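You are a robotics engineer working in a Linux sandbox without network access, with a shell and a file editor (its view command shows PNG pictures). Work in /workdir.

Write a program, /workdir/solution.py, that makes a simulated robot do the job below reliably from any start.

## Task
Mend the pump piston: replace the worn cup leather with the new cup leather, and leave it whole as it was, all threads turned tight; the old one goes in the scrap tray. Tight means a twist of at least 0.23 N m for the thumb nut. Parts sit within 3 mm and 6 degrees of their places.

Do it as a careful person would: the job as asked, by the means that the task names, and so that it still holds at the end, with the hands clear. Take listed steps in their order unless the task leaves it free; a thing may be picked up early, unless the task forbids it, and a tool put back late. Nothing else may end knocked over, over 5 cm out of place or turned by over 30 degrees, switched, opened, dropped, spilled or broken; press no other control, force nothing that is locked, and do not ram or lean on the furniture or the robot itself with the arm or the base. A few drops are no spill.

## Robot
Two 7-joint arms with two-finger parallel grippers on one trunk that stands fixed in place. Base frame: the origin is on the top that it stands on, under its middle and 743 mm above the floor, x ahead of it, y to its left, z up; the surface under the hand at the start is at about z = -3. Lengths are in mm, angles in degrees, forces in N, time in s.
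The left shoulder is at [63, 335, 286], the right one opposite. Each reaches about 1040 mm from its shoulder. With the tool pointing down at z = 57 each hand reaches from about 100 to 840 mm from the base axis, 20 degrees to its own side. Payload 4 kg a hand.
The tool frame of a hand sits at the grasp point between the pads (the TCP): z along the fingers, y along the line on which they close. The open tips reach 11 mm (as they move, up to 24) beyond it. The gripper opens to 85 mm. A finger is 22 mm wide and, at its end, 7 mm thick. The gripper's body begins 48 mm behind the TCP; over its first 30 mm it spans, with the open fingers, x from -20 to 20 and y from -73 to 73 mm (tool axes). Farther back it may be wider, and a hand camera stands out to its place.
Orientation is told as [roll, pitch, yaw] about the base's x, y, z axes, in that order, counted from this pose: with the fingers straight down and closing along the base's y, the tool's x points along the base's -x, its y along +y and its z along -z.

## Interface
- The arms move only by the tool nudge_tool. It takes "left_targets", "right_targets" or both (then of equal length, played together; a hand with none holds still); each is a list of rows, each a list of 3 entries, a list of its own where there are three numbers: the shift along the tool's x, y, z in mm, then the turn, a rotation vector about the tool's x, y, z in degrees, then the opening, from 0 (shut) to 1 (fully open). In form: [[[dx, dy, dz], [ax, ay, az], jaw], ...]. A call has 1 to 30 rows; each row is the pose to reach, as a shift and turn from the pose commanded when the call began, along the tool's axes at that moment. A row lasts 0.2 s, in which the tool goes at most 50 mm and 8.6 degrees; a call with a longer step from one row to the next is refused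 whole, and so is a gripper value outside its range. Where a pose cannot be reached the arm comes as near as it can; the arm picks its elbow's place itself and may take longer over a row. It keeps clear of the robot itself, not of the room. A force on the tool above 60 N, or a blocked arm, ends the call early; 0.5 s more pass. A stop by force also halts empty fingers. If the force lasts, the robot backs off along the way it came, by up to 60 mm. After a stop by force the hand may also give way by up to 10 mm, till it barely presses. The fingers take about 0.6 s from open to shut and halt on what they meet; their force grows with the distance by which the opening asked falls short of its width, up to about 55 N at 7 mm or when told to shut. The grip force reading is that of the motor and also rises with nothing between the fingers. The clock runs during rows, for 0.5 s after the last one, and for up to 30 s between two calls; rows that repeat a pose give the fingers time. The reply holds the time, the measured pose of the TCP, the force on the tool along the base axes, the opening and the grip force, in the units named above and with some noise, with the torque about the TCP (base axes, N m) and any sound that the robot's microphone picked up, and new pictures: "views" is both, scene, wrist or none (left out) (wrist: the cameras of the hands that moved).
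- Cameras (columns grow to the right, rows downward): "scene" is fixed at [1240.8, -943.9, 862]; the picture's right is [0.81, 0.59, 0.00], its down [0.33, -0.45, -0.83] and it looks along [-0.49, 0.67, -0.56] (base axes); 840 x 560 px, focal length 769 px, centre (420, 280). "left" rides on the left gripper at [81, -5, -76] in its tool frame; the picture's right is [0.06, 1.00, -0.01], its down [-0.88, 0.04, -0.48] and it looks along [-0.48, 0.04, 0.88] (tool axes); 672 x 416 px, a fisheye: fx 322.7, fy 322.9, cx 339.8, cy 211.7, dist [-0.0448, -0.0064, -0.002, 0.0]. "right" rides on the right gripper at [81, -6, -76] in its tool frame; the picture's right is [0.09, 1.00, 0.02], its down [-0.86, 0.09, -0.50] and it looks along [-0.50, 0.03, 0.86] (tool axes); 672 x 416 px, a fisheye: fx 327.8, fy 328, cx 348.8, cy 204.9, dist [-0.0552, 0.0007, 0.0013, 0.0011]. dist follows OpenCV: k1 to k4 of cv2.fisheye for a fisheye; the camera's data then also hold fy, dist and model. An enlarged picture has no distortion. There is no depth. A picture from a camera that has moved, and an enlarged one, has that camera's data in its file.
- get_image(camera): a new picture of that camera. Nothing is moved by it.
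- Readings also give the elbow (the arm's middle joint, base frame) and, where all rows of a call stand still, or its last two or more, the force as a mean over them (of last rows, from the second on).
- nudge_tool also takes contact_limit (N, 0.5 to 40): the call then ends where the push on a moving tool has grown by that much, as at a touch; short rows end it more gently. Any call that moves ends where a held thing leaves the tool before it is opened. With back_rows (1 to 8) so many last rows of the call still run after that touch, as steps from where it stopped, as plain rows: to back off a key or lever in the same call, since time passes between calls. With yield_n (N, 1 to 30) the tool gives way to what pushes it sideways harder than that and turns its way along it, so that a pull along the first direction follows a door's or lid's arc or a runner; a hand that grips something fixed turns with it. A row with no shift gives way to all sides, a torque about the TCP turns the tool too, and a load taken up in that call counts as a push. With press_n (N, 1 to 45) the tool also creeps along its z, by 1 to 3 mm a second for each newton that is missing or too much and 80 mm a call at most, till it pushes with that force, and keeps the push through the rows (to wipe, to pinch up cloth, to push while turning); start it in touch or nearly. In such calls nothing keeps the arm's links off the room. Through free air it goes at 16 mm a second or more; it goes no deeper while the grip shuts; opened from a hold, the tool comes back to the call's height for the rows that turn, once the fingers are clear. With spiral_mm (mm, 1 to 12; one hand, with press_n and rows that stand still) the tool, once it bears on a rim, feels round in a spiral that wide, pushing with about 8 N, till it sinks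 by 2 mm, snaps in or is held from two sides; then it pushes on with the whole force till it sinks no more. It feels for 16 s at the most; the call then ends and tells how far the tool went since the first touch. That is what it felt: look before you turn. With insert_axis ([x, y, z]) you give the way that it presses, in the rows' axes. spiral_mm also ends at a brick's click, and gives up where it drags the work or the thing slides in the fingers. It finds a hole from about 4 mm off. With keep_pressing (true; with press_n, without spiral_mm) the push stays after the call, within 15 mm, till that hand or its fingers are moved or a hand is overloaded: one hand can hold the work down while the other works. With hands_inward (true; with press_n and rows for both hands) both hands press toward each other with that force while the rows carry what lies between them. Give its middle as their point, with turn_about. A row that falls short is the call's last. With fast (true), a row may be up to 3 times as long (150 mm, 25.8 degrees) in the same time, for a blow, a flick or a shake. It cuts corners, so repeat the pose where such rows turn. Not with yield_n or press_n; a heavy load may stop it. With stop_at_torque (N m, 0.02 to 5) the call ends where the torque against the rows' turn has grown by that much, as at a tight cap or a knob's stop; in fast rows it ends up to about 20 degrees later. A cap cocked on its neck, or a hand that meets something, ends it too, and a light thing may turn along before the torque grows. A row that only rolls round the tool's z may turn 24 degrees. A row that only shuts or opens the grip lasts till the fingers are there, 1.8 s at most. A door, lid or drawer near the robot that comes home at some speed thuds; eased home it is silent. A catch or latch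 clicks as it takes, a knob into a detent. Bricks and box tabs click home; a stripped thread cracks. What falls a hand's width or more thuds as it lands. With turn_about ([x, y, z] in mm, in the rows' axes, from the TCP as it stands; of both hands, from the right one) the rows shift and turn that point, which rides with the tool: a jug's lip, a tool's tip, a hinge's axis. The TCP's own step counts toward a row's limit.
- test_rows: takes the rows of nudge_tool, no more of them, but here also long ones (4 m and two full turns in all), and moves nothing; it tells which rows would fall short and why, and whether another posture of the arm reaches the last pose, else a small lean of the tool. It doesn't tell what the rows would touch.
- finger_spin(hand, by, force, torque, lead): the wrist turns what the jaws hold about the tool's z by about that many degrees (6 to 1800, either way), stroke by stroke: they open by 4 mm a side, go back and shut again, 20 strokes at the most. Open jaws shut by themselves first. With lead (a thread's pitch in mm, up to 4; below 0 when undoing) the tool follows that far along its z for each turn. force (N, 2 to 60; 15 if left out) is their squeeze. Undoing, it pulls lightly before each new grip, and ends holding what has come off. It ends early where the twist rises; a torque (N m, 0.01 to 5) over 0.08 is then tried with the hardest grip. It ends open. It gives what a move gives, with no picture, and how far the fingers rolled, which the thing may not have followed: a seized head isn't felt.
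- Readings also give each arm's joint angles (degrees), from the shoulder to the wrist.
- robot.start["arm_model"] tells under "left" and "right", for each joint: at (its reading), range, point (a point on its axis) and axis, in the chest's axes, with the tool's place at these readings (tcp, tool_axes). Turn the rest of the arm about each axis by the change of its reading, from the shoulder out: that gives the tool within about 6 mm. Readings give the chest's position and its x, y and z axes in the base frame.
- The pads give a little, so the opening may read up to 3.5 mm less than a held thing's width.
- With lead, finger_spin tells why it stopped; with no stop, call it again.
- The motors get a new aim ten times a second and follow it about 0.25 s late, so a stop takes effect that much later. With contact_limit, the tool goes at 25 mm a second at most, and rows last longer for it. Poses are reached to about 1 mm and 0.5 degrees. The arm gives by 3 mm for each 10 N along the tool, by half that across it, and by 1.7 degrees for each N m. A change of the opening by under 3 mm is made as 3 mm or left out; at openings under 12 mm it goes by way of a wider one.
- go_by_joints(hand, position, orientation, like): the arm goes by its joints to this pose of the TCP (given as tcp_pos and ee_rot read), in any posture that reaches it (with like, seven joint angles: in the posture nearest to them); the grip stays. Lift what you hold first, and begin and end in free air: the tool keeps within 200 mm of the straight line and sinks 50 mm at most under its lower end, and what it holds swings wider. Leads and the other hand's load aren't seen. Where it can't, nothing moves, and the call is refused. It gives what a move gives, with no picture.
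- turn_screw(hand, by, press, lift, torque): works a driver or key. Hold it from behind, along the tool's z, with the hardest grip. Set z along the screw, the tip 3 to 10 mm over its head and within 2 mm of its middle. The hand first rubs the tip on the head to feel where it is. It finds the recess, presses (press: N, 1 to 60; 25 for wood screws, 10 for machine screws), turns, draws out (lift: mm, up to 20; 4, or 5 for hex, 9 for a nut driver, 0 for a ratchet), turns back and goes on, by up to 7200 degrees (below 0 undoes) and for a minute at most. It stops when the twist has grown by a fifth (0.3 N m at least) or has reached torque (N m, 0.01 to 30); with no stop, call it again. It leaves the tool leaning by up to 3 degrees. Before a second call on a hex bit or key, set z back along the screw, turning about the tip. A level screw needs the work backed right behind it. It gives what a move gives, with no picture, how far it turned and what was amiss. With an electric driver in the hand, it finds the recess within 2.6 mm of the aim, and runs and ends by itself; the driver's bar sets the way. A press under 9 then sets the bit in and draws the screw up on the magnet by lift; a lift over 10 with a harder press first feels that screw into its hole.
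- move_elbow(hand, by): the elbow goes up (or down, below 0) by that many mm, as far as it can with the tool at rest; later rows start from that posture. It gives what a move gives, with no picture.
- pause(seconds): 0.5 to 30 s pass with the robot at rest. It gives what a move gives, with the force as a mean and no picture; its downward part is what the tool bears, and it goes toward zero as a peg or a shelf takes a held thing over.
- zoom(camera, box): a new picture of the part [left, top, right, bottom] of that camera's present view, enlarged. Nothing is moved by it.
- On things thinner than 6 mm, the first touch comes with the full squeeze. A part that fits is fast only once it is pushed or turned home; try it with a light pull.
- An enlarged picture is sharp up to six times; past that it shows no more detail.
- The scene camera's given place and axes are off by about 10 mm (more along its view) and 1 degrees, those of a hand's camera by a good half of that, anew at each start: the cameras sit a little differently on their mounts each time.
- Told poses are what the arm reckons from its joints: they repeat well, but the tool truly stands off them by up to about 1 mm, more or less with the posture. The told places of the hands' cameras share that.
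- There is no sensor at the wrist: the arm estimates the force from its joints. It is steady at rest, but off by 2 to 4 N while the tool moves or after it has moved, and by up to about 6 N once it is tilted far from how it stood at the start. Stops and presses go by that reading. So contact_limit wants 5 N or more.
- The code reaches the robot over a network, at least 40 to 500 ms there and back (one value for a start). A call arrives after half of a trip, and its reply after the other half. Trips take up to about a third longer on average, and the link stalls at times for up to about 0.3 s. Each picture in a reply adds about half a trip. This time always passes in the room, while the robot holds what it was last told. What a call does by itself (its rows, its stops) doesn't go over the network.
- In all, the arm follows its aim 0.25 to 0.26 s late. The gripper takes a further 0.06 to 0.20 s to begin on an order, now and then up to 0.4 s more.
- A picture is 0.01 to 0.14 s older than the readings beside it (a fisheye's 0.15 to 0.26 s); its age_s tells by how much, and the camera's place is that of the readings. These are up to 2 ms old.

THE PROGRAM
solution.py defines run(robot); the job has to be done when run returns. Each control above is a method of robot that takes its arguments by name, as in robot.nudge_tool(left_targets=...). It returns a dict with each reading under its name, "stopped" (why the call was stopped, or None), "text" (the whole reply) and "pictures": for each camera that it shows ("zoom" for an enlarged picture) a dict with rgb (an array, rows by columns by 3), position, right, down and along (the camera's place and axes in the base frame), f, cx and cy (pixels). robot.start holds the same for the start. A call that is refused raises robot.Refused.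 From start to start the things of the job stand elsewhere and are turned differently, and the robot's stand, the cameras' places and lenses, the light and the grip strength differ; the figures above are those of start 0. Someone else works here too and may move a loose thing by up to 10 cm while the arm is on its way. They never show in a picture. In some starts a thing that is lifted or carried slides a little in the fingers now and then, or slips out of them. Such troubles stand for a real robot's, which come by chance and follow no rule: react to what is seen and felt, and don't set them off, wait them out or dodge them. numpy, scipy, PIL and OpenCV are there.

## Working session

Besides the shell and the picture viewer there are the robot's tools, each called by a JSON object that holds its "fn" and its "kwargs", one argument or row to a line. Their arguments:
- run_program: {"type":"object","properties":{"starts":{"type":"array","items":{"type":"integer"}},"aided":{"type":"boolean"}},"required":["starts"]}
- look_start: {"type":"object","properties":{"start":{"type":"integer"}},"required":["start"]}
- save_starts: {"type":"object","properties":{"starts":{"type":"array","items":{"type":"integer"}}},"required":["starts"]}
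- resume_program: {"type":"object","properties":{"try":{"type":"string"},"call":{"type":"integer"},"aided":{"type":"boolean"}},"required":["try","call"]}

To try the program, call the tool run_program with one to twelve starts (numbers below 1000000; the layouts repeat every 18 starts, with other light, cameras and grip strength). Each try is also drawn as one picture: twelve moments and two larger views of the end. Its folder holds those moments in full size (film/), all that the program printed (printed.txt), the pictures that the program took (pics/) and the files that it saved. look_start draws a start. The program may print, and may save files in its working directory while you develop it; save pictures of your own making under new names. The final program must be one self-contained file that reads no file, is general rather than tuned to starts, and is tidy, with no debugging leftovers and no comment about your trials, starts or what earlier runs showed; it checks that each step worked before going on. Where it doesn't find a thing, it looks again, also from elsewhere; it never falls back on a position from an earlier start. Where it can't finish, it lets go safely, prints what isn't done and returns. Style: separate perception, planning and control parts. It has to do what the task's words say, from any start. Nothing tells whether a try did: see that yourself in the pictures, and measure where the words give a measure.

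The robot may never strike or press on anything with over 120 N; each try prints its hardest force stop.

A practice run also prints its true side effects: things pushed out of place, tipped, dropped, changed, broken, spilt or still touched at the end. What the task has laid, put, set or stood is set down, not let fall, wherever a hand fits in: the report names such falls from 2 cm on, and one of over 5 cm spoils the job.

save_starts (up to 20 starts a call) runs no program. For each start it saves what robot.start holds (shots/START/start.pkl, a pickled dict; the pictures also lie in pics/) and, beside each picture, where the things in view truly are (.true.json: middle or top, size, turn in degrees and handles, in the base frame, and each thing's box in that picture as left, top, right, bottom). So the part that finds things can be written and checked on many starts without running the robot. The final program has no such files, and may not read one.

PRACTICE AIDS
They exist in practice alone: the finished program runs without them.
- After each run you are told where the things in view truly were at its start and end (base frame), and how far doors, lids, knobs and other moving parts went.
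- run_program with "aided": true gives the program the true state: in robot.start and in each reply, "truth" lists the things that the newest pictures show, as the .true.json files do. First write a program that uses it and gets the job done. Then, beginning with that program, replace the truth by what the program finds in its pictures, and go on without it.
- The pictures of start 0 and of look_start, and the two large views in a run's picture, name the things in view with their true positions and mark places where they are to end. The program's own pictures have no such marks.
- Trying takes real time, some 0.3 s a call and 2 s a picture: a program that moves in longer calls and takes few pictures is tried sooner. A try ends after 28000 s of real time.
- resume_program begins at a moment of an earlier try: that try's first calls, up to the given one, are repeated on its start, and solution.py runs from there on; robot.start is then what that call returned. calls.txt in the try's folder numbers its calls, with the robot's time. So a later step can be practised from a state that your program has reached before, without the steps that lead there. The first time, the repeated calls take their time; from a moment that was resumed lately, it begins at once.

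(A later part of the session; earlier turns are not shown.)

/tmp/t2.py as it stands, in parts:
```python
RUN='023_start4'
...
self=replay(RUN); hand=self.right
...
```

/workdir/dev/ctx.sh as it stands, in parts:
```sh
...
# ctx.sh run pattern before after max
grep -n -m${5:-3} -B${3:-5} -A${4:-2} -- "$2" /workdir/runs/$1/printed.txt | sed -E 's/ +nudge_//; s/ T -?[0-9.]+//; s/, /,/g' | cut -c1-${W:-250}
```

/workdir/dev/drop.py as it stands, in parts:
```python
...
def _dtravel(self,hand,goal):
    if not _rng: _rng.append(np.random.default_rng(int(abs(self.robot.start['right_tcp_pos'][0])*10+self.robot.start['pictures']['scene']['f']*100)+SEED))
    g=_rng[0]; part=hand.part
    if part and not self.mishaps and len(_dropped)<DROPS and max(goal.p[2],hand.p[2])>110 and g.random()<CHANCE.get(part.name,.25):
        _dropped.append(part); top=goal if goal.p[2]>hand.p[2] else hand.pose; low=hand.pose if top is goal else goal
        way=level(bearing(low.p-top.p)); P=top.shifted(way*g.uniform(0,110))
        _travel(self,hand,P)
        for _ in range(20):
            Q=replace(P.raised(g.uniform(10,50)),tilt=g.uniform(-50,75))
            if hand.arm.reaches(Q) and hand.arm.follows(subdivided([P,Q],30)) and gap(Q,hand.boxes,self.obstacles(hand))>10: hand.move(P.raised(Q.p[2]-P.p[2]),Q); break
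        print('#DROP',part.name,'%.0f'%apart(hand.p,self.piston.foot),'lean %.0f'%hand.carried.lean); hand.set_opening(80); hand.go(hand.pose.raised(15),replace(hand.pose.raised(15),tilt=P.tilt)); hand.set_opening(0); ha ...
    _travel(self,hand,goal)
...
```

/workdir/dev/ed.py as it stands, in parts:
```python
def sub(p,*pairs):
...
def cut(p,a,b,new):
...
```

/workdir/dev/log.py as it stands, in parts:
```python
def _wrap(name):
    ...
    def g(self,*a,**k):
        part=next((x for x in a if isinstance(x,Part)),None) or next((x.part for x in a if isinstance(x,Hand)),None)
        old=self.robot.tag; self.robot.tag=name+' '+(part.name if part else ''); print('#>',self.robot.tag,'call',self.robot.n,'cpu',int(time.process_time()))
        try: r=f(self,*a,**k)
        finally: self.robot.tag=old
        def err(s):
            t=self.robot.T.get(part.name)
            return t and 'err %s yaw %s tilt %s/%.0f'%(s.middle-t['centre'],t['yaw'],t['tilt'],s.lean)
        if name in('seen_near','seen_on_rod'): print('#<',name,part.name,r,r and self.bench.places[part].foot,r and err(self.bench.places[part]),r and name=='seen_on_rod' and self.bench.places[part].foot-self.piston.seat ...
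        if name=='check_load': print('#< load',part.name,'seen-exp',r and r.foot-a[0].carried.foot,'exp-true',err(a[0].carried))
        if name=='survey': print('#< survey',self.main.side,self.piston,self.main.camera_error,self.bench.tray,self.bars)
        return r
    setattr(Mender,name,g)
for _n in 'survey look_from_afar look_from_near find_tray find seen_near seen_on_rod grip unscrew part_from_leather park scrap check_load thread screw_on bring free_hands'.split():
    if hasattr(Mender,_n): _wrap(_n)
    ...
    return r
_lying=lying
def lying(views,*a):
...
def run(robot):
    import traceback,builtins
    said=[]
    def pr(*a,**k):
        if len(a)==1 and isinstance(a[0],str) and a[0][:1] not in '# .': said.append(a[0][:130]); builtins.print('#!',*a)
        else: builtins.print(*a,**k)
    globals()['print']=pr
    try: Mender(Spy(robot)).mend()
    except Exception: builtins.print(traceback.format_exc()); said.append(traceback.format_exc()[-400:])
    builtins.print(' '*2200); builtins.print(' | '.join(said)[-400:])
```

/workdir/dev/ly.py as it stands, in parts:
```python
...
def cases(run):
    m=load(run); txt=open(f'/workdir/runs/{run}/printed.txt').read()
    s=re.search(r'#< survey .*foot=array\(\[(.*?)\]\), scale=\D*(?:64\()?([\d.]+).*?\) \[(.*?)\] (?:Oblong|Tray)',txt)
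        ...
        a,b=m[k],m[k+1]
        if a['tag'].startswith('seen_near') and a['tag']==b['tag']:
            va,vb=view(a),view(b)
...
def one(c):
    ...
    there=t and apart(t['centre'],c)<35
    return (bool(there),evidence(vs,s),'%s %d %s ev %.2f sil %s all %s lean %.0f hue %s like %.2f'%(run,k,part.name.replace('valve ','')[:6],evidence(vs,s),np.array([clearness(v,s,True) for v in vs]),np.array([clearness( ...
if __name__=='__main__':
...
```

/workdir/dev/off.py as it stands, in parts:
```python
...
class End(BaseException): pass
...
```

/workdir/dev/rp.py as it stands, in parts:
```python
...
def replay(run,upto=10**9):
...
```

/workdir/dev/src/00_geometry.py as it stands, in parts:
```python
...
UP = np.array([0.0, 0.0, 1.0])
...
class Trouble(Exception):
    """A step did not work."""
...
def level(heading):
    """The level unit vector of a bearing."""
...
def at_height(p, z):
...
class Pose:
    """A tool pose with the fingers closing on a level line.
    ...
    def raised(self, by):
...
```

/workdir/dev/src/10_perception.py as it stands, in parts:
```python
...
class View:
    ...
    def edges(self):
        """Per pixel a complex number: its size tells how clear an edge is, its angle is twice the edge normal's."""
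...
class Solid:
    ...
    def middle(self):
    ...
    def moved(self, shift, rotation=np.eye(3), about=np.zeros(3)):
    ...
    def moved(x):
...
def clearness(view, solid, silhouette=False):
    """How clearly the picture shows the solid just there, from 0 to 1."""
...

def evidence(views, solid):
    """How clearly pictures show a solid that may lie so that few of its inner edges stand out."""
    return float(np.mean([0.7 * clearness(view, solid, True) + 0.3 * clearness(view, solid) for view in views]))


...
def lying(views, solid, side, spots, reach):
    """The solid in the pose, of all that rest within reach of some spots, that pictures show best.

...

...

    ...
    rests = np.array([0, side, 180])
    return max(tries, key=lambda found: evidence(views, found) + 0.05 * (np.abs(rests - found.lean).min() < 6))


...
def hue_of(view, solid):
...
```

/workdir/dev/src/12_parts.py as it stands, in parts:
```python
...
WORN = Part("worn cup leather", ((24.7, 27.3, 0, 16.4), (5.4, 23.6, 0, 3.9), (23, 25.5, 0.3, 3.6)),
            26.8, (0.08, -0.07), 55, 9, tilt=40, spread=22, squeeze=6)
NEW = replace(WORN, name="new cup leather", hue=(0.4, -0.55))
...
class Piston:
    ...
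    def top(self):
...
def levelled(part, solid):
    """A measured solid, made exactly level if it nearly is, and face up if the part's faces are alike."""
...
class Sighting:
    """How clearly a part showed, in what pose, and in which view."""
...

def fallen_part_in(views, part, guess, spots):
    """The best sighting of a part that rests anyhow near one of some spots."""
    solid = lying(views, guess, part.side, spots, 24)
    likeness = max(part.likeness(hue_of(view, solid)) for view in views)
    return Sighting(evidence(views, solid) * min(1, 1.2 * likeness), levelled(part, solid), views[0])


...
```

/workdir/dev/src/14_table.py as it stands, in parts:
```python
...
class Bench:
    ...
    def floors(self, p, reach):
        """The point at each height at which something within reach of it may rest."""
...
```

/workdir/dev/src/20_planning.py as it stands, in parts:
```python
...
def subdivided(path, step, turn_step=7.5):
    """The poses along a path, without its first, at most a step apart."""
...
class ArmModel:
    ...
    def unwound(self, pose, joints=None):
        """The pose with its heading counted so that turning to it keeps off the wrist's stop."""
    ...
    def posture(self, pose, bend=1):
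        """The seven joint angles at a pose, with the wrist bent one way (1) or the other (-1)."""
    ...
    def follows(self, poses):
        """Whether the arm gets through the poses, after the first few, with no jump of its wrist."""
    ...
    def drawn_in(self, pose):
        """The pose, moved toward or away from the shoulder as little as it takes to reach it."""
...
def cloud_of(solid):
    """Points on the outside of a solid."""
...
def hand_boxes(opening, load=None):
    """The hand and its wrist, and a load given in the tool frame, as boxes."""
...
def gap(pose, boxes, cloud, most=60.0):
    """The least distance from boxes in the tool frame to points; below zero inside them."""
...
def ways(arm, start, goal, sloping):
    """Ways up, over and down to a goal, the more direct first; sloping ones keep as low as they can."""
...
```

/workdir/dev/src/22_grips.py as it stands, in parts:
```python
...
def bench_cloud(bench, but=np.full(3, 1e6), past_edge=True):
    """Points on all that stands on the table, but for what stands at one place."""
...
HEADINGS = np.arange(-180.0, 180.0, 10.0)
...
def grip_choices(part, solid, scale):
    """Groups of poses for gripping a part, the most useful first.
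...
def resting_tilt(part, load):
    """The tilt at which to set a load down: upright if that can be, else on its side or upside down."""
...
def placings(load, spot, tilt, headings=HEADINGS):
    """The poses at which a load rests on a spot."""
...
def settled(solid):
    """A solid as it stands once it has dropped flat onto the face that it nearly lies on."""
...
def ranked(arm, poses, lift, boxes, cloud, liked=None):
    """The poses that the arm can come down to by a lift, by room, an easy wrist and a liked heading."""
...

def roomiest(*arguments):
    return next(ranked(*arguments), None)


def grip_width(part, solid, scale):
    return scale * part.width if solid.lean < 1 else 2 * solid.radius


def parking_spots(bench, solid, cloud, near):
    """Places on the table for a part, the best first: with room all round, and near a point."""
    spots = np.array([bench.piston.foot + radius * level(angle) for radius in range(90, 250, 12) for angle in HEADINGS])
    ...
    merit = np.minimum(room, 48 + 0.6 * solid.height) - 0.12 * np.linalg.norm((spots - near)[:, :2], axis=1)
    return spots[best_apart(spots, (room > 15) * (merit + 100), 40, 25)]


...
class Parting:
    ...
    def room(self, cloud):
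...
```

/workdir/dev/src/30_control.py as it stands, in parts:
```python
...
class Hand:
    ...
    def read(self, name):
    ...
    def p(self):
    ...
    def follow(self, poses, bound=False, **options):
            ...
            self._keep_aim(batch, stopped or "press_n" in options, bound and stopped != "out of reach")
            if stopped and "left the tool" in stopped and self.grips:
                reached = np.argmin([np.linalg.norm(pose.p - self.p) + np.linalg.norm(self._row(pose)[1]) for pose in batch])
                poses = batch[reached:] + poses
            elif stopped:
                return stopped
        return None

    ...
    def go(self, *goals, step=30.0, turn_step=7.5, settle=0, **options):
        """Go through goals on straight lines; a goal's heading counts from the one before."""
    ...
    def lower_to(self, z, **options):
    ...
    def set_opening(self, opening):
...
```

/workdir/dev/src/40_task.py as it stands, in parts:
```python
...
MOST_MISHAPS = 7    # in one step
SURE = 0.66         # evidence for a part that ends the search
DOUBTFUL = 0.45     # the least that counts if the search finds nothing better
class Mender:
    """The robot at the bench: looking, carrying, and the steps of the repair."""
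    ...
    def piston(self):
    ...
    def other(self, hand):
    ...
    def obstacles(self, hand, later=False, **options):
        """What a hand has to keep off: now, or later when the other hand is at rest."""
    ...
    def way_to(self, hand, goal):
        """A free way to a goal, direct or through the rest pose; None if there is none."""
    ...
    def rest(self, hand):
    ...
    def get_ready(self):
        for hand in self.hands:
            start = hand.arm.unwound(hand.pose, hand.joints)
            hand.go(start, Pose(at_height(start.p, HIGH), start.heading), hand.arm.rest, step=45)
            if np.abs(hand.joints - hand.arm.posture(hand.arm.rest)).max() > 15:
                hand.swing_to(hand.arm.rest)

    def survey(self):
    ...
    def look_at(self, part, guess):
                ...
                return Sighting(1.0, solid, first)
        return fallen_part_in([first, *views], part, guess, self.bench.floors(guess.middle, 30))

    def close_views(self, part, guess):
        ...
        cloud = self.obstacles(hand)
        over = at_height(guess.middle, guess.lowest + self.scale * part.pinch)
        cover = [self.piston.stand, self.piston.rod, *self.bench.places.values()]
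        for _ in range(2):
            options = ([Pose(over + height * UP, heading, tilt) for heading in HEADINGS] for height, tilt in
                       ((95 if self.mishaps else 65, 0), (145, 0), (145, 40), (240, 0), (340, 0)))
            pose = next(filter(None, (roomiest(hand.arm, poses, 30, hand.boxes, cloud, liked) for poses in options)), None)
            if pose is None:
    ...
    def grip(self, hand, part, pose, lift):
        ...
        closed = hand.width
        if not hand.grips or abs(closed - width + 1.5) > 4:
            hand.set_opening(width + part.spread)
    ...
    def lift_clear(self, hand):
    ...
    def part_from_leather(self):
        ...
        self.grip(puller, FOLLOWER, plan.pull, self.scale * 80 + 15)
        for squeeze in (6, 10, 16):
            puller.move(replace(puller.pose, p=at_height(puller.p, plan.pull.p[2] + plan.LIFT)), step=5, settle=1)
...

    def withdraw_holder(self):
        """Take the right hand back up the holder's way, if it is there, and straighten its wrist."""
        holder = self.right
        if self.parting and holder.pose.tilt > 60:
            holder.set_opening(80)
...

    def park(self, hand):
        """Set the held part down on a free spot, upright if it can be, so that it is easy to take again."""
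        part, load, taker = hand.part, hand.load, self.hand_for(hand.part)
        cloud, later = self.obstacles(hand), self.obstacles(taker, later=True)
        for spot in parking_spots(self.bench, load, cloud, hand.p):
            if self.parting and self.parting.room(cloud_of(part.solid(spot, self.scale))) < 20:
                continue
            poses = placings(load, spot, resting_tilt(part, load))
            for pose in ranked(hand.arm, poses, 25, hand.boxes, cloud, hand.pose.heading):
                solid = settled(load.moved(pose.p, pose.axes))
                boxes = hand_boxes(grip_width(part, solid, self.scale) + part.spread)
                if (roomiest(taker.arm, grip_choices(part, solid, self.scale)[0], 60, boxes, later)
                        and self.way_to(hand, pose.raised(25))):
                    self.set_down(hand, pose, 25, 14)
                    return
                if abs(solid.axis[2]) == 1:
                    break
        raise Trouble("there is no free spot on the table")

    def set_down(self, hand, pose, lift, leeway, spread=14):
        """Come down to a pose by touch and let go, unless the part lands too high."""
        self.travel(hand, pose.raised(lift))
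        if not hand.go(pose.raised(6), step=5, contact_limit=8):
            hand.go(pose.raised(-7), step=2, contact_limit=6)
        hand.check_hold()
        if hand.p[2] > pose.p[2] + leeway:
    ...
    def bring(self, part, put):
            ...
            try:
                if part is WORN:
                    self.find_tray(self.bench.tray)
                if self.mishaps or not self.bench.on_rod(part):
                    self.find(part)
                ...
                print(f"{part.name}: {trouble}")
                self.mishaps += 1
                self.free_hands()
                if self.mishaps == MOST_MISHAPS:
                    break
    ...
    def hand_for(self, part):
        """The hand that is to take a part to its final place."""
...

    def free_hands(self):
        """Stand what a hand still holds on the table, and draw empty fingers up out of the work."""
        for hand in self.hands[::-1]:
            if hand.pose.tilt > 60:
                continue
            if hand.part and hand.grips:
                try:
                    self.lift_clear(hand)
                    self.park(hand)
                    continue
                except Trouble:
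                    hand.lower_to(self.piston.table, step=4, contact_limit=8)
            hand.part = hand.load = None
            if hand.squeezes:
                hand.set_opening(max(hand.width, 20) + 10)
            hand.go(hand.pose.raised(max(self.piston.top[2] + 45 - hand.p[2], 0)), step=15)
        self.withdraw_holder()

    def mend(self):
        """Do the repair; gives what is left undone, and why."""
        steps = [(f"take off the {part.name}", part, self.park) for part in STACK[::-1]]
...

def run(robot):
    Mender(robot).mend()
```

```bash
cd /workdir && cat > /tmp/e.py <<'EOF'
exec(open('dev/ed.py').read())
cut('30_control.py','            if stopped and "left the tool"','        return None','''            if stopped:
                return stopped
''')
sub('12_parts.py',('spread=22, squeeze=6','spread=22, squeeze=8'),
('''def fallen_part_in(views, part, guess, spots):
    """The best sighting of a part that rests anyhow near one of some spots."""
    solid = lying(views, guess, part.side, spots, 24)
    likeness = max(part.likeness(hue_of(view, solid)) for view in views)
    return Sighting(evidence(views, solid) * min(1, 1.2 * likeness), levelled(part, solid), views[0])
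''','''def fallen_part_in(views, part, guess, spots, others):
    """The best sighting of a part that rests anyhow near one of some spots; it counts less on other parts."""
    solid = lying(views, guess, part.side, spots, 24)
    likeness = min(1, 1.2 * max(part.likeness(hue_of(view, solid)) for view in views))
    alone = all(np.linalg.norm(solid.middle - other.middle) > 0.5 * (solid.radius + other.radius) for other in others)
    return Sighting(evidence(views, solid, 0.3) * likeness * (1 if alone else 0.7), levelled(part, solid), views[0])
'''))
sub('10_perception.py',
('''def evidence(views, solid):
    """How clearly pictures show a solid that may lie so that few of its inner edges stand out."""
    return float(np.mean([0.7 * clearness(view, solid, True) + 0.3 * clearness(view, solid) for view in views]))''',
'''def evidence(views, solid, share):
    """How clearly pictures show a solid, by its silhouette and for a share by all its edges."""
    return float(np.mean([(1 - share) * clearness(view, solid, True) + share * clearness(view, solid) for view in views]))'''),
('evidence(views, found) + 0.05','evidence(views, found, 0.55) + 0.05'))
sub('22_grips.py',('(merit + 100), 40, 25)','(merit + 100), 80, 30)'),
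('''def roomiest(*arguments):
    return next(ranked(*arguments), None)
''','''def roomiest(*arguments):
    return next(ranked(*arguments), None)


def close_lookouts(target, least):
    """Groups of poses whose camera sees a target aslant from some height on, the nearest first."""
    groups = [[Pose(target + height * UP + (height / 2 - 40) * level(heading), heading) for heading in HEADINGS]
              for height in (least, 145, 240, 340)]
    return groups + [[Pose(target + 145 * UP, heading, 40) for heading in HEADINGS]]
'''))
sub('40_task.py',
('''            options = ([Pose(over + height * UP, heading, tilt) for heading in HEADINGS] for height, tilt in
                       ((95 if self.mishaps else 65, 0), (145, 0), (145, 40), (240, 0), (340, 0)))
''',''),
('''        over = at_height(guess.middle, guess.lowest + self.scale * part.pinch)
''','''        options = close_lookouts(guess.middle, guess.height / 2 + (90 if self.mishaps else 60))
'''),
('self.bench.floors(guess.middle, 30))','self.bench.floors(guess.middle, 30), self.bench.places.values())'),
('SURE = 0.66','SURE = 0.63'),
('if not hand.grips or abs(closed - width + 1.5) > 4:','if not (hand.grips and -7.5 < closed - width < 2.5):'),
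('for squeeze in (6, 10, 16):','for squeeze in (WORN.squeeze, 12, 16):'),
('''            try:
                if part is WORN:
''','''            try:
                if self.mishaps:
                    self.free_hands()
                if part is WORN:
'''),
('''                self.mishaps += 1
                self.free_hands()
''','''                self.mishaps += 1
'''))
cut('40_task.py','    def free_hands(','    def mend(','''    def free_hands(self):
        """Stand what a hand still holds on the table, and draw empty fingers up out of the work."""
        for hand in self.hands[::-1]:
            if self.is_holder(hand):
                continue
            if hand.part and hand.grips:
                try:
                    self.lift_clear(hand)
                    self.park(hand)
                except Trouble:
                    if hand.grips:
                        hand.lower_to(self.piston.table, step=4, contact_limit=8)
            hand.part = hand.load = None
            if hand.squeezes:
                hand.set_opening(max(hand.width, 20) + 10)
            if hand.p[2] < self.piston.top[2] + 40:
                hand.go(hand.pose.raised(self.piston.top[2] + 45 - hand.p[2]), step=15)
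        self.withdraw_holder()

''')
sub('40_task.py',
('''    def withdraw_holder(self):''','''    def is_holder(self, hand):
        return self.parting and hand is self.right and hand.pose.tilt > 65

    def withdraw_holder(self):'''),
('if self.parting and holder.pose.tilt > 60:','if self.is_holder(holder):'),
('''        for hand in self.hands:
            try:
                self.rest(hand)
            except (Trouble, self.robot.Refused) as trouble:
                print(f"The {hand.side} hand stays where it is: {trouble}.")
''','''        self.stand_back()

    def stand_back(self):
        for _ in range(3):
            try:
                if self.bench:
                    self.free_hands()
                for hand in self.hands:
                    self.rest(hand)
                return
            except (Trouble, self.robot.Refused) as trouble:
                print(f"The hands are not at rest: {trouble}.")
'''))
cut('40_task.py','    def park(','    def set_down(','''    def park(self, hand):
        """Set the held part down on a free spot, upright if it can be, so that it is easy to take again."""
        pose = next(itertools.chain(self.parkings(hand, easy=1), self.parkings(hand, easy=4)), None)
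        if pose is None:
            raise Trouble("there is no free spot on the table")
        self.set_down(hand, pose, 25, 14)

    def parkings(self, hand, easy):
        """Poses for setting the held part down where one of so many of the most useful grips is free."""
        part, load, taker = hand.part, hand.load, self.hand_for(hand.part)
        cloud, later = self.obstacles(hand), self.obstacles(taker, later=True)
        for spot in parking_spots(self.bench, load, cloud, hand.p):
            if self.parting and self.parting.room(cloud_of(part.solid(spot, self.scale))) < 20:
                continue
            poses = placings(load, spot, resting_tilt(part, load))
            for pose in ranked(hand.arm, poses, 25, hand.boxes, cloud, hand.pose.heading):
                solid = settled(load.moved(pose.p, pose.axes))
                boxes = hand_boxes(grip_width(part, solid, self.scale) + part.spread)
                grips = sum(grip_choices(part, solid, self.scale)[:easy], [])
                if roomiest(taker.arm, grips, 60, boxes, later) and self.way_to(hand, pose.raised(25)):
                    yield pose
                if abs(solid.axis[2]) == 1:
                    break

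''')
EOF
python /tmp/e.py; python - <<'EOF'
s=open('/workdir/dev/log.py').read()
s=s.replace("if name in('seen_near','seen_on_rod'): print","if name=='look_at': print('#< look_at',part.name,'ev %.2f'%r.evidence,'guess',a[1].middle[:2],r.solid and r.solid.middle,r.solid and err(r.solid))\n        if name=='seen_on_rod': print").replace(' find seen_near ',' find look_at ')
s=s[:s.index('_lying=lying')]+s[s.index('def run(robot)'):]
s=s.replace("' '*2200","' '*1700")
open('/workdir/dev/log.py','w').write(s)
EOF
sed -i "s/seen_near/look_at/g; s/\[10:\]/[8:]/g; s/evidence(vs,s)/evidence(vs,s,.3)/g" dev/ly.py; sed -i 's/g.uniform(-50,75)/g.uniform(-50,64)/' dev/drop.py; dev/mk.sh dev/log.py dev/drop.py
```

```text
(no output)
```

{"fn": "run_program", "kwargs": {
  "starts": [13,4,5,16,17,10],
  "aided": true
}}

```text
start 13: the program ran to its end; ended at 871 s after 357 calls; force stops 0; side effects: piston follower on the floor; picture: runs/024_start13/film.png
truly, at the start (base frame, mm): new cup leather middle [284.0, -148.0, 8.0], turned 159.0 degrees; brass follower middle [144.0, -171.0, 42.0], turned 90.0 degrees; valve rubber middle [144.0, -171.0, 57.0], turned 90.0 degrees; valve weight middle [144.0, -171.0, 67.0], turned 90.0 degrees; valve cage middle [144.0, -171.0, 65.0], turned 90.0 degrees; thumb nut middle [144.0, -171.0, 103.0], turned -104.0 degrees; worn cup leather middle [144.0, -171.0, 35.0], turned 90.0 degrees; scrap tray top [122.0, 109.0, 4.0], turned 88.0 degrees; firebrick middle [389.0, -345.0, 11.0], turned 43.0 degrees
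truly, at the end (base frame, mm): new cup leather middle [145.0, -171.0, 35.0], turned -118.0 degrees; brass follower middle [-106.0, 744.0, -723.0], turned 8.0 degrees; valve rubber middle [374.0, -246.0, 4.0], turned 92.0 degrees; valve weight middle [44.0, -153.0, 6.0], turned 101.0 degrees; valve cage middle [288.0, -2.0, 29.0], turned 90.0 degrees; thumb nut middle [168.0, -36.0, 7.0], turned 31.0 degrees; worn cup leather middle [121.0, 108.0, 12.0], turned -170.0 degrees; scrap tray top [122.0, 109.0, 4.0], turned 88.0 degrees; firebrick middle [389.0, -345.0, 11.0], turned 43.0 degrees
8, 0.8] T -0.45 w 37.9 0.0 j [93, 36, 21, 88, -14, 59, -48]  ['left hand out of reach, approached as far as the arm can: row 1']
  nudge_ 869.4 975 l [507.7, 228.2, 370.2] [0.3, 0.2, 176.7] F [-1.5, 0.6, 0.5] T -0.15 w 37.9 0.2 j [35, 21, 35, 71, -12, 91, 2]  
  nudge_ 871.3 976 l [509.5, 329.8, 370.0] [0.1, 0.0, 179.9] F [-1.86, 0.67, -0.36] T -0.07 w 37.9 0.1 j [25, 21, 39, 73, -13, 91, 12]  
                                                                                                                                                                                                                                                                                                                                                                                                                                                                                                                                                                                                                                                                                                                                                                                                                                                                                                                                                                                                                                                                                                                                                                                                                                                                                                                                                                                                                                                       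                                                                                                                                                                                                                                                                                                             
 out of the fingers | brass follower: the brass follower slipped out of the fingers | brass follower: the fingers met something on their way down | brass follower: the fingers closed to 10 mm instead of 27 | brass follower: the fingers met something on their way down | Stopped: the tries with the brass follower failed. Not done: fit the brass follower; fit the valve rubber; fit the valve weight; f

start 4: the program ran to its end; ended at 671 s after 303 calls; force stops 0; side effects: none; picture: runs/024_start4/film.png
truly, at the start (base frame, mm): new cup leather middle [571.0, -133.0, 4.0], turned 28.0 degrees; brass follower middle [434.0, -141.0, 38.0], turned 1.0 degrees; valve rubber middle [434.0, -141.0, 53.0], turned 1.0 degrees; valve weight middle [434.0, -141.0, 63.0], turned 1.0 degrees; valve cage middle [434.0, -141.0, 62.0], turned 1.0 degrees; thumb nut middle [434.0, -141.0, 99.0], turned -143.0 degrees; worn cup leather middle [434.0, -141.0, 31.0], turned 1.0 degrees; scrap tray top [745.0, -93.0, 0.0], turned 17.0 degrees; pump piston leaflet middle [409.0, 114.0, 131.0], turned -1.0 degrees; firebrick middle [211.0, -367.0, 7.0], turned 50.0 degrees; tallow crock middle [693.0, 252.0, 28.0], turned 53.0 degrees
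truly, at the end (base frame, mm): new cup leather middle [571.0, -133.0, 4.0], turned 28.0 degrees; brass follower middle [434.0, -141.0, 38.0], turned 1.0 degrees; valve rubber middle [596.0, -234.0, -1.0], turned 175.0 degrees; valve weight middle [473.0, -248.0, 2.0], turned 1.0 degrees; valve cage middle [264.0, -110.0, 25.0], turned 2.0 degrees; thumb nut middle [593.0, -329.0, 3.0], turned 127.0 degrees; worn cup leather middle [434.0, -141.0, 31.0], turned 1.0 degrees; scrap tray top [745.0, -93.0, 0.0], turned 17.0 degrees; scrap tray middle [745.0, -93.0, 9.0], turned 17.0 degrees; pump piston leaflet middle [409.0, 114.0, 131.0], turned -1.0 degrees; tallow crock middle [693.0, 252.0, 28.0], turned 53.0 degrees; firebrick middle [211.0, -367.0, 7.0], turned 50.0 degrees
 fit the brass follower; fit the valve rubber; fit the valve weight; fit the valve cage; screw the thumb nut tight.
#> free_hands  call 303 cpu 138
#! The hands are not at rest: the right hand has no free way.
#> free_hands  call 303 cpu 139
#! The hands are not at rest: the right hand has no free way.
#> free_hands  call 303 cpu 140
#! The hands are not at rest: the right hand has no free way.
                                                                                                                                                                                                                                                                                                                                                                                                                                                                                                                                                                                                                                                                                                                                                                                                                                                                                                                                                                                                                                                                                                                                                                                                                                                         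                                                                                                                                                                                                                                                                                                                                                                                                                                                                                                           
he valve rubber is not to be seen | valve rubber: the valve rubber is not to be seen | Stopped: the tries with the valve rubber failed. Not done: take off the valve rubber; take off the brass follower; lay the worn cu | The hands are not at rest: the right hand has no free way. | The hands are not at rest: the right hand has no free way. | The hands are not at rest: the right hand has no free way.

start 5: the program ran to its end; ended at 534 s after 187 calls; force stops 0; side effects: none; picture: runs/024_start5/film.png
truly, at the start (base frame, mm): new cup leather middle [405.0, -192.0, 3.0], turned 134.0 degrees; brass follower middle [427.0, -72.0, 37.0], turned 0.0 degrees; valve rubber middle [427.0, -72.0, 52.0], turned 0.0 degrees; valve weight middle [427.0, -72.0, 62.0], turned 0.0 degrees; valve cage middle [427.0, -72.0, 60.0], turned 0.0 degrees; thumb nut middle [427.0, -72.0, 97.0], turned -7.0 degrees; worn cup leather middle [427.0, -72.0, 30.0], turned 0.0 degrees; scrap tray top [719.0, -41.0, -1.0], turned 6.0 degrees; pump piston leaflet middle [408.0, 273.0, 136.0], turned 1.0 degrees; firebrick middle [258.0, -299.0, 6.0], turned 29.0 degrees
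truly, at the end (base frame, mm): new cup leather middle [405.0, -192.0, 3.0], turned 134.0 degrees; brass follower middle [64.0, -32.0, 12.0], turned 120.0 degrees; valve rubber middle [557.0, -24.0, -1.0], turned -1.0 degrees; valve weight middle [364.0, 38.0, 1.0], turned -1.0 degrees; valve cage middle [263.0, -131.0, 24.0], turned 0.0 degrees; thumb nut middle [447.0, 41.0, 2.0], turned 58.0 degrees; worn cup leather middle [427.0, -72.0, 30.0], turned -1.0 degrees; scrap tray top [719.0, -41.0, -1.0], turned 6.0 degrees; pump piston leaflet middle [408.0, 273.0, 136.0], turned 1.0 degrees; tallow crock middle [783.0, 373.0, 26.0], turned 18.0 degrees
move_e 522.6 612 r [91.4, -46.8, 155.9] [0.1, 0.3, 150.1] F [1.2, 0.1, 0.4] T -0.16 w 37.6 0.3 j [66, 12, -20, 127, 6, 42, -120]  ['right hand out of reach, approached as far as the arm can: row 1']
  nudge_ 529.7 618 r [466.1, -268.4, 369.4] [0.1, 0.0, 161.5] F [0.0, 0.1, -0.9] T -0.2 w 37.6 0.0 j [16, 13, 9, 80, -2, 87, -25]  
  nudge_ 533.5 620 r [495.5, -445.4, 370.0] [0.0, -0.2, 164.8] F [0.6, 0.47, -0.28] T -0.19 w 37.6 0.1 j [-3, 19, 18, 72, -6, 90, 5]  
                                                                                                                                                                                                                                                                                                                                                                                                                                                                                                                                                                                                                                                                                                                                                                                                                                                                                                                                                                                                                                                                                                                                                                                                                                                                                                                   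                                                                                                                                                                                                                                                                                                                                                                                                                                                 
brass follower: the brass follower slipped out of the fingers | brass follower: no hand has room to grip it | brass follower: no hand has room to grip it | brass follower: no hand has room to grip it | Stopped: the tries with the brass follower failed. Not done: take off the brass follower; lay the worn cup leather in the scrap tr

start 16: the program ran to its end; ended at 549 s after 227 calls; force stops 0; side effects: none; picture: runs/024_start16/film.png
truly, at the start (base frame, mm): new cup leather middle [577.0, -303.0, 7.0], turned -97.0 degrees; brass follower middle [560.0, -149.0, 41.0], turned 0.0 degrees; valve rubber middle [560.0, -149.0, 57.0], turned 0.0 degrees; valve cage middle [560.0, -149.0, 65.0], turned 0.0 degrees; thumb nut middle [560.0, -149.0, 104.0], turned -115.0 degrees; worn cup leather middle [560.0, -149.0, 34.0], turned 0.0 degrees; scrap tray top [858.0, -140.0, 2.0], turned 19.0 degrees; pump piston leaflet middle [530.0, 70.0, 142.0], turned -12.0 degrees; firebrick middle [360.0, -346.0, 10.0], turned 34.0 degrees; tallow crock middle [834.0, 222.0, 27.0], turned -34.0 degrees
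truly, at the end (base frame, mm): new cup leather middle [577.0, -303.0, 7.0], turned -97.0 degrees; brass follower middle [565.0, -240.0, 16.0], turned -44.0 degrees; valve rubber middle [479.0, -290.0, 2.0], turned 1.0 degrees; valve weight middle [430.0, -224.0, 5.0], turned -175.0 degrees; valve cage middle [389.0, -119.0, 28.0], turned 0.0 degrees; thumb nut middle [724.0, -208.0, 6.0], turned -173.0 degrees; worn cup leather middle [559.0, -149.0, 34.0], turned 0.0 degrees; scrap tray top [858.0, -140.0, 2.0], turned 19.0 degrees; firebrick middle [360.0, -346.0, 10.0], turned 34.0 degrees; pump piston leaflet middle [530.0, 70.0, 142.0], turned -12.0 degrees; scrap tray middle [858.0, -140.0, 11.0], turned 19.0 degrees
 left hand has no free way.
#> free_hands  call 225 cpu 52
  nudge_ 547.7 611 r [515.3, -201.8, 77.7] [-0.7, 79.8, -130.8] F [0.93, 2.14, -1.7] T -0.51 w 80.7 0.1 j [-25, 71, -4, 131, 70, -83, 22]  
  nudge_ 548.7 612 r [515.3, -201.8, 77.7] [-0.7, 79.8, -130.8] F [0.9, 2.1, -1.6] T -0.49 w 80.7 0.0 j [-25, 71, -4, 131, 70, -83, 22]  
#! The hands are not at rest: the left hand has no free way.
                                                                                                                                                                                                                                                                                                                                                                                                                                                                                                                                                                                                                                                                                                                                                                                                                                                                                                                                                                                                                                                                                                                                                                                                                                                                                                                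                                                                                                                                                                                                                                                                                                                                                                                                                                                    
follower: the left hand has no free way | brass follower: the left hand has no free way | Stopped: the tries with the brass follower failed. Not done: take off the brass follower; lay the worn cup leather in the scrap tr | The hands are not at rest: the left hand has no free way. | The hands are not at rest: the left hand has no free way. | The hands are not at rest: the left hand has no free way.

start 17: the program ran to its end; ended at 1481 s after 598 calls; force stops 0; side effects: piston nut was dropped, not set down; piston cage was dropped, not set down; piston follower was dropped, not set down; picture: runs/024_start17/film.png
truly, at the start (base frame, mm): new cup leather middle [383.0, -14.0, 7.0], turned 39.0 degrees; brass follower middle [402.0, -124.0, 44.0], turned -4.0 degrees; valve rubber middle [402.0, -124.0, 60.0], turned -4.0 degrees; valve weight middle [402.0, -124.0, 71.0], turned -4.0 degrees; valve cage middle [402.0, -124.0, 69.0], turned -4.0 degrees; thumb nut middle [402.0, -124.0, 108.0], turned -4.0 degrees; worn cup leather middle [402.0, -124.0, 36.0], turned -4.0 degrees; scrap tray top [707.0, -112.0, 3.0], turned 7.0 degrees; pump piston leaflet middle [342.0, 230.0, 122.0], turned 7.0 degrees; firebrick middle [191.0, -313.0, 10.0], turned -28.0 degrees
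truly, at the end (base frame, mm): new cup leather middle [402.0, -124.0, 36.0], turned 150.0 degrees; brass follower middle [403.0, -124.0, 44.0], turned -104.0 degrees; valve rubber middle [402.0, -125.0, 60.0], turned 85.0 degrees; valve weight middle [401.0, -125.0, 71.0], turned -147.0 degrees; valve cage middle [402.0, -125.0, 69.0], turned 82.0 degrees; thumb nut middle [415.0, 136.0, 15.0], turned -84.0 degrees; worn cup leather middle [709.0, -111.0, 12.0], turned -46.0 degrees; scrap tray top [707.0, -112.0, 3.0], turned 7.0 degrees; pump piston leaflet middle [342.0, 231.0, 122.0], turned 7.0 degrees; tallow crock middle [709.0, 295.0, 28.0], turned 45.0 degrees
3] T 0.0 w 48.8 0.1 j [55, 41, 8, 74, -5, 65, -136]  ['right hand out of reach, approached as far as the arm can: row 1']
  nudge_ 1479.8 1572 r [502.0, -425.8, 369.4] [-0.2, -0.3, 161.3] F [-0.3, 2.5, -0.9] T 0.01 w 48.8 0.1 j [-10, 19, 3, 71, -1, 90, -5]  
  nudge_ 1481.3 1573 r [495.1, -446.7, 369.9] [-0.1, -0.3, 164.6] F [-2.15, 2.2, -0.54] T -0.06 w 48.8 0.0 j [-13, 19, 3, 72, -1, 90, 1]  
                                                                                                                                                                                                                                                                                                                                                                                                                                                                                                                                                                                                                                                                                                                                                                                                                                                                                                                                                                                                                                                                                                                                                                                                                                                                                                                                                                       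                                                                                                                                                                                                                                                                                                                                                                                             
0 mm instead of 58 | brass follower: the brass follower slipped out of the fingers | valve cage: the valve cage slipped out of the fingers | thumb nut: the thumb nut slipped out of the fingers | thumb nut: no hand has room to grip it | thumb nut: no hand has room to grip it | thumb nut: no hand has room to grip it | Stopped: the tries with the thumb nut failed. Not done: screw the thumb nut tight.

start 10: the program ran to its end; ended at 1057 s after 369 calls; force stops 0; side effects: piston worn was dropped, not set down; picture: runs/024_start10/film.png
truly, at the start (base frame, mm): new cup leather middle [576.0, 2.0, -1.0], turned -103.0 degrees; brass follower middle [535.0, -97.0, 32.0], turned 5.0 degrees; valve rubber middle [535.0, -97.0, 47.0], turned 5.0 degrees; valve weight middle [535.0, -97.0, 57.0], turned 5.0 degrees; valve cage middle [535.0, -97.0, 55.0], turned 5.0 degrees; thumb nut middle [535.0, -97.0, 90.0], turned 5.0 degrees; worn cup leather middle [535.0, -97.0, 25.0], turned 5.0 degrees; scrap tray top [831.0, -63.0, -5.0], turned -4.0 degrees; firebrick middle [314.0, -316.0, 2.0], turned 4.0 degrees; pump piston leaflet middle [495.0, 258.0, 122.0], turned 22.0 degrees
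truly, at the end (base frame, mm): new cup leather middle [576.0, 2.0, -1.0], turned -103.0 degrees; brass follower middle [383.0, -41.0, 2.0], turned 3.0 degrees; valve rubber middle [671.0, -121.0, -6.0], turned 5.0 degrees; valve weight middle [472.0, 13.0, -3.0], turned 5.0 degrees; valve cage middle [616.0, -237.0, 19.0], turned 5.0 degrees; thumb nut middle [394.0, -148.0, -2.0], turned -176.0 degrees; worn cup leather middle [801.0, -158.0, -1.0], turned 75.0 degrees; scrap tray top [831.0, -63.0, -5.0], turned -4.0 degrees; scrap tray middle [831.0, -63.0, 3.0], turned -4.0 degrees; pump piston leaflet middle [495.0, 258.0, 122.0], turned 22.0 degrees; tallow crock middle [748.0, 376.0, 22.0], turned 24.0 degrees
ed as far as the arm can: row 1']
#! The hands are not at rest: the right hand has no free way.
#> free_hands  call 368 cpu 156
  move_e 1056.8 1122 r [712.2, -146.4, 240.3] [-0.2, 0.0, 110.1] F [-0.4, -0.8, -1.0] T 0.11 w 76.0 0.0 j [20, 61, 32, 19, -28, 102, -80]  ['right hand out of reach, approached as far as the arm can: row 1']
#! The hands are not at rest: the right hand has no free way.
                                                                                                                                                                                                                                                                                                                                                                                                                                                                                                                                                                                                                                                                                                                                                                                                                                                                                                                                                                                                                                                                                                                                                                                                                                                                                                                      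                                                                                                                                                                                                                                                                                                                                                                                                                                              
he scrap tray is not to be seen | worn cup leather: the scrap tray is not to be seen | Stopped: the tries with the worn cup leather failed. Not done: lay the worn cup leather in the scrap tray; fit the new cup leather | The hands are not at rest: the right hand has no free way. | The hands are not at rest: the right hand has no free way. | The hands are not at rest: the right hand has no free way.
```

```bash
cd /workdir; cat > dev/last.sh <<'EOF'
#!/bin/bash
# last.sh run n : events after the last DROP (or pattern $3)
f=/workdir/runs/$1/printed.txt; n=$(grep -n -- "${3:-#DROP}" $f | tail -1 | cut -d: -f1)
tail -n +$n $f | grep -E '^#(<|!|DROP|> (park|scrap|thread|screw|grip))' | grep -v 'seen_on_rod.*False' | sed -E 's/array//g; s/ False//g; s/ cpu [0-9]+//; s/ +/ /g; s/ cup leather//g; s/(valve|brass|thumb) //g; s/ yaw [-0-9.]+//; s/look_at //' | cut -c1-${W:-120} | head -${2:-14}
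EOF
chmod +x dev/last.sh; for r in 13 4 5 16 17 10; do echo == $r; dev/last.sh 024_start$r 13; done
```

```text
== 13
#DROP follower 13 lean 27
#! follower: the follower slipped out of the fingers
#< seen_on_rod follower True [ 144.6 -170.2 24.6] err [ 228.6 -963.2 758.9] tilt 118/0 [-0.4 0.8 -4.9]
#> grip follower call 336
#! follower: the fingers met something on their way down
#< seen_on_rod follower True [ 144.4 -170.4 24.9] err [ 250.4 -914.4 759.3] tilt 118/0 [-0.6 0.5 -4.6]
#> grip follower call 342
#! follower: the fingers closed to 10 mm instead of 27
#< seen_on_rod follower True [ 144.7 -169.7 24. ] err [ 250.7 -913.7 758.4] tilt 118/0 [-0.4 1.2 -5.5]
#> grip follower call 350
#! follower: the fingers met something on their way down
#! Stopped: the tries with the follower failed. Not done: fit the follower; fit the rubber; fit the weight; fit the cage
== 4
#DROP rubber 62 lean 19
#! rubber: the rubber slipped out of the fingers
#< rubber ev 0.63 guess [ 683.6 -455.6] [ 686.6 -452.5 13.3] err [0.6 0.5 0.3] tilt 90/90
#> grip rubber call 274
#> park rubber call 281
#< rubber ev 0.74 guess [ 558.6 -244.8] [ 558.8 -245.4 12.3] err [-0.2 -0.4 0.3] tilt 90/90
#> grip rubber call 291
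#> park rubber call 297
#! rubber: the right hand has no free way
#! rubber: the rubber is not to be seen
#! rubber: the rubber is not to be seen
#! Stopped: the tries with the rubber failed. Not done: take off the rubber; take off the follower; lay the worn in the 
#! The hands are not at rest: the right hand has no free way.
== 5
#DROP follower 67 lean 32
#! follower: the follower slipped out of the fingers
#< follower ev 0.85 guess [ 58.8 -28.6] [ 63.5 -30.5 10.7] err [-0.5 1.5 -1.3] tilt 118/117
#! follower: no hand has room to grip it
#< follower ev 0.85 guess [ 63.5 -30.5] [ 63.3 -30.6 10.2] err [-0.7 1.4 -1.8] tilt 118/117
#! follower: no hand has room to grip it
#< follower ev 0.84 guess [ 63.3 -30.6] [ 63.5 -30.6 11.1] err [-0.5 1.4 -0.9] tilt 118/117
#! follower: no hand has room to grip it
#! Stopped: the tries with the follower failed. Not done: take off the follower; lay the worn in the scrap tray; fit the
== 16
#DROP follower 17 lean 23
#! follower: the follower slipped out of the fingers
#! follower: the left hand has no free way
#! follower: the left hand has no free way
#! follower: the left hand has no free way
#! Stopped: the tries with the follower failed. Not done: take off the follower; lay the worn in the scrap tray; fit the
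#! The hands are not at rest: the left hand has no free way.
#! The hands are not at rest: the left hand has no free way.
#! The hands are not at rest: the left hand has no free way.
== 17
#DROP nut 27 lean 13
#! nut: the nut slipped out of the fingers
#< nut ev 0.69 guess [414.7 140. ] [415. 137. 14.1] err [ 0. 1. -0.9] tilt 90/91
#! nut: no hand has room to grip it
#< nut ev 0.69 guess [415. 137.] [414.9 136. 16.5] err [-0.1 -0. 1.5] tilt 90/89
#! nut: no hand has room to grip it
#< nut ev 0.66 guess [414.9 136. ] [415.2 135.8 15.5] err [ 0.2 -0.2 0.5] tilt 90/89
#! nut: no hand has room to grip it
#! Stopped: the tries with the nut failed. Not done: screw the nut tight.
== 10
#DROP worn 54 lean 47
#! worn: the worn slipped out of the fingers
#< worn ev 0.57 guess [ 807.6 -169.5] [ 799.6 -157.9 -1.5] err [-1.4 0.1 -0.5] tilt 0/180
#< worn ev 0.60 guess [ 780.6 -133.5] [ 798.5 -156.1 -1.9] err [-2.5 1.9 -0.9] tilt 0/180
#< worn ev 0.51 guess [ 762.6 -175.5] [ 788.1 -160.9 11. ] err [-12.9 -2.9 12. ] tilt 0/153
#< worn ev 0.48 guess [510.6 -67.5] [527.1 -73. 18.1] err [-273.9 85. 19.1] tilt 0/107
#< worn ev 0.28 guess [54.6 34.5] [36.1 25. 18.5] err [-764.9 183. 19.5] tilt 0/106
#< worn ev 0.62 guess [792.8 -96.2] [ 816.7 -121.7 22.3] err [15.7 36.3 23.3] tilt 0/85
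#< worn ev 0.33 guess [ 593. -258.5] [ 616.9 -242. 17.3] err [-184.1 -84. 18.3] tilt 0/54
#< worn ev 0.17 guess [ 602.1 -279.3] [ 623.1 -251.6 18.3] err [-177.9 -93.6 19.3] tilt 0/95
#< worn ev 0.25 guess [ 632.4 -270.6] [ 619.9 -243.5 18.8] err [-181.1 -85.5 19.8] tilt 0/67
#< worn ev 0.43 guess [ 88.3 307.2] [ 90.4 278.9 23.1] err [-710.6 436.9 24.1] tilt 0/71
#< worn ev 0.49 guess [125.7 276.4] [104.4 298.3 18.7] err [-696.6 456.3 19.7] tilt 0/102
```

```bash
cd /workdir && cat > dev/noway.py <<'EOF'
import sys; RUN=sys.argv[1]
exec(open('dev/rp.py').read())
f=Mender.way_to; bad=[]
def way_to(self,hand,goal):
    r=f(self,hand,goal)
    if r is None and f(self,hand,hand.arm.rest) is None: bad.append(hand); raise End()
    return r
Mender.way_to=way_to
M=replay(RUN); hand=bad[0]; arm=hand.arm; start=arm.unwound(hand.pose,hand.joints); goal=arm.rest; boxes=hand.boxes; cloud=M.obstacles(hand)
print(RUN,M.robot.n,start,hand.joints,gap(start,boxes,cloud),arm.posture(start))
for way in list(ways(arm,start,goal,False))[:3]:
    way = [arm.drawn_in(pose) if pose.p[2] > min(start.p[2], goal.p[2]) + 30 else pose for pose in subdivided([start, *way, goal], 30.0, 15.0)]
    print(arm.follows(way),[int(gap(p,boxes,cloud,20)) for p in way][:16],[None if arm.posture(p) is None else tuple(np.int32(arm.posture(p)[5:]).tolist()) for p in way][:14]); k=np.argmin([gap(p,boxes,cloud,20) for p in way]); print([gap(way[k],boxes,c) for c in (M.body,M.other(hand).cloud,bench_cloud(M.bench))])
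EOF
export OMP_NUM_THREADS=1; (python dev/noway.py 024_start4; python dev/noway.py 024_start16) > /tmp/a.txt 2>&1 & python dev/noway.py 024_start10; wait; cat /tmp/a.txt; grep -A22 '#> grip valve rubber call 274' runs/024_start4/printed.txt | sed -E 's/ +nudge_//; s/ T -?[0-9.]+//; s/, /,/g' | cut -c1-170
```

```text
024_start10 366 Pose(p=array([ 712.2, -146.3,  240.3]), heading=np.float64(-69.90000000000003), tilt=-1.2424117416441818e-17) [ 20.2  61.3  31.5  18.7 -28.1 102.2 -80.2] 60.0 None
False [20, 20, 20, 20, 20, 20, 20, 20, 20, 20, 20, 20, 20, 20, 20, 20] [None, (102, -85), (106, -85), (106, -85), (105, -85), (106, -79), (107, -74), (106, -68), (107, -62), (106, -57), (105, -51), (102, -45), (99, -39), (97, -34)]
[60.0, 60.0, 60.0]
False [20, 20, 20, 20, 20, 20, 20, 20, 20, 20, 20, 20, 20, 20, 20, 20] [None, (104, -85), (106, -85), (107, -79), (105, -74), (107, -68), (102, -62), (99, -57), (96, -51), (93, -45), (91, -39), (89, -34), (88, -28), (86, -22)]
[60.0, 60.0, 60.0]
False [20, 20, 20, 20, 20, 20, 20, 20, 20, 20, 20, 7, 1, -2, -2, -2] [None, (102, -85), (104, -79), (102, -74), (97, -68), (94, -62), (91, -57), (88, -51), (86, -45), (84, -39), (82, -34), (81, -28), (79, -22), (78, -17)]
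[60.0, 60.0, -2.8340574164895003]
024_start4 303 Pose(p=array([ 600.29, -220.92,  149.97]), heading=np.float64(249.9310580409075), tilt=50.204097568224704) [  24.4   72.4  -16.    31.2 -133.1 -117.4   41.5] 60.0 [  28.13   71.49    0.     31.65   34.2   114.35 -134.56]
False [20, 20, 20, 20, 20, 20, 20, 20, 20, 20, 20, 20, 20, 20, 20, 20] [(117, -132), (107, -141), (107, -141), (107, -142), (107, -144), (107, -146), (107, -152), None, None, None, None, None, None, None]
[60.0, 60.0, 60.0]
False [20, 20, 20, 20, 20, 20, 20, 20, 20, 20, 20, 20, 20, 20, 20, 20] [(117, -132), (107, -141), (107, -141), (107, -142), (107, -144), (107, -146), (107, -152), None, (107, -141), (107, -130), (107, -124), (98, -121), (98, -134), (97, -147)]
[60.0, 60.0, 60.0]
False [20, 20, 20, 20, 20, 20, 20, 20, 20, 20, 20, 20, 20, 20, 20, 20] [(110, -134), (107, -133), (104, -132), (102, -130), (100, -128), (99, -126), (99, -123), (98, -121), (98, -134), (97, -147), (96, -161), (95, -174), (95, 172), (94, 159)]
[60.0, 60.0, 60.0]
024_start16 217 Pose(p=array([ 542.57, -152.34,  215.89]), heading=np.float64(4.915503136758069), tilt=-0.022643923017051072) [ 47.2  61.2  13.1  22.2 -11.4  96.9 -47.2] 60.0 [ 44.98  61.65   0.    21.11  -0.02  97.26 -49.9 ]
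False [20, 20, 20, 20, 20, 20, 20, 20, 20, 20, 20, 20, 20, 20, 20, 20] [None, (101, -49), (104, -49), (104, -49), (105, -49), (106, -49), (106, -47), (105, -44), (107, -42), (107, -39), (107, -37), (106, -34), (106, -32), (105, -29)]
[60.0, 60.0, 60.0]
False [20, 20, 20, 20, 20, 20, 20, 10, 7, 7, 7, 7, 7, 7, 7, 7] [None, (103, -49), (103, -49), (107, -49), (107, -47), (106, -44), (105, -42), (105, -39), (104, -37), (101, -34), (98, -32), (96, -29), (94, -27), (93, -24)]
[60.0, 60.0, 7.786032823623984]
False [20, 20, 20, 20, 20, 14, 2, -2, -3, -2, -3, -2, -2, -2, -3, -2] [None, (101, -49), (103, -49), (103, -47), (102, -44), (102, -42), (98, -39), (95, -37), (93, -34), (91, -32), (89, -29), (87, -27), (85, -24), (84, -22)]
[60.0, 60.0, -3.3588413087714954]
#> grip valve rubber call 274 cpu 84
  move_e 602.8 698 r [523.7,-335.0,240.3] [-0.2,-0.1,95.5] F [-1.0,1.7,1.6] w 50.9 0.1 j [16,25,25,89,-11,68,-74]  ['right hand out of reach,approached as far as the arm 
 608.0 701 r [634.7,-427.8,240.0] [-0.3,-38.2,-119.8] F [-1.5,2.6,1.1] w 50.9 0.0 j [6,59,3,34,29,108,60]  
 610.3 703 r [691.1,-441.7,62.2] [0.0,-40.0,-112.9] F [-1.71,2.94,2.19] w 50.9 0.0 j [6,76,4,29,31,95,59]  
 611.1 703 r [691.1,-442.1,52.8] [0.1,-40.0,-113.0] F [-1.5,2.7,2.9] w 50.9 0.1 j [6,77,4,29,31,94,59]  
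 613.0 705 r [691.0,-442.3,27.2] [0.1,-40.0,-112.5] F [-0.3,1.9,1.1] w 50.9 0.1 j [7,79,4,30,31,92,58]  
 614.7 706 r [691.1,-442.3,27.2] [0.1,-40.0,-112.5] F [0.11,2.4,1.21] w 32.0 6.6 j [7,79,4,30,31,92,58]  
 616.2 708 r [691.1,-442.6,52.4] [0.1,-40.0,-112.5] F [-1.0,1.9,-0.3] w 32.0 6.4 j [7,77,4,30,31,93,59]  
#> park valve rubber call 281 cpu 84
 629.9 733 r [566.7,-237.6,51.7] [0.2,-39.6,-140.0] F [0.23,-0.92,0.74] w 32.0 6.8 j [18,73,0,39,14,105,20]  
 631.2 734 r [567.0,-237.7,32.4] [0.2,-39.6,-140.0] F [-0.3,2.0,0.2] w 32.0 6.4 j [18,75,0,39,14,103,20]  
 633.0 737 r [567.0,-237.6,27.2] [0.2,-39.6,-140.0] F [0.4,2.1,1.7] w 32.0 6.7 j [18,75,0,39,14,103,20] stopped in row 6 (right hand): the force on the tool changed by as
 634.3 738 r [567.0,-237.6,27.2] [0.2,-39.6,-140.0] F [0.29,2.04,1.01] w 46.4 0.0 j [18,75,0,39,14,103,20]  
 635.5 738 r [567.6,-237.8,62.2] [0.2,-39.6,-140.0] F [-0.6,1.7,-1.3] w 46.4 0.1 j [18,72,0,39,14,106,21]  
#> free_hands  call 286 cpu 94
 637.2 740 r [567.7,-237.4,150.5] [0.2,-39.5,-140.0] F [1.3,-0.2,0.9] w 46.4 0.0 j [18,66,0,35,15,115,24]  
#> find valve rubber call 287 cpu 94
#> look_at valve rubber call 287 cpu 94
 640.9 742 r [565.1,-243.7,106.4] [0.0,-0.1,-170.2] F [1.0,0.9,1.6] w 50.6 0.1 j [9,39,-1,89,0,52,0]  
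 645.1 745 r [559.6,-251.2,107.6] [-0.1,-0.1,99.9] F [-0.54,1.41,1.48] w 50.6 0.2 j [23,40,23,91,-19,53,-73]  
#< look_at valve rubber ev 0.74 guess [ 558.6 -244.8] [ 558.8 -245.4   12.3] err [-0.2 -0.4  0.3] yaw 130.0 tilt 90/90
#> grip valve rubber call 291 cpu 98
  move_e 649.5 752 r [559.8,-251.0,107.6] [-0.1,-0.2,99.8] F [-1.9,1.6,0.0] w 50.6 0.1 j [17,39,13,91,-11,52,-80]  ['right hand out of reach,approached as far as the arm 
```

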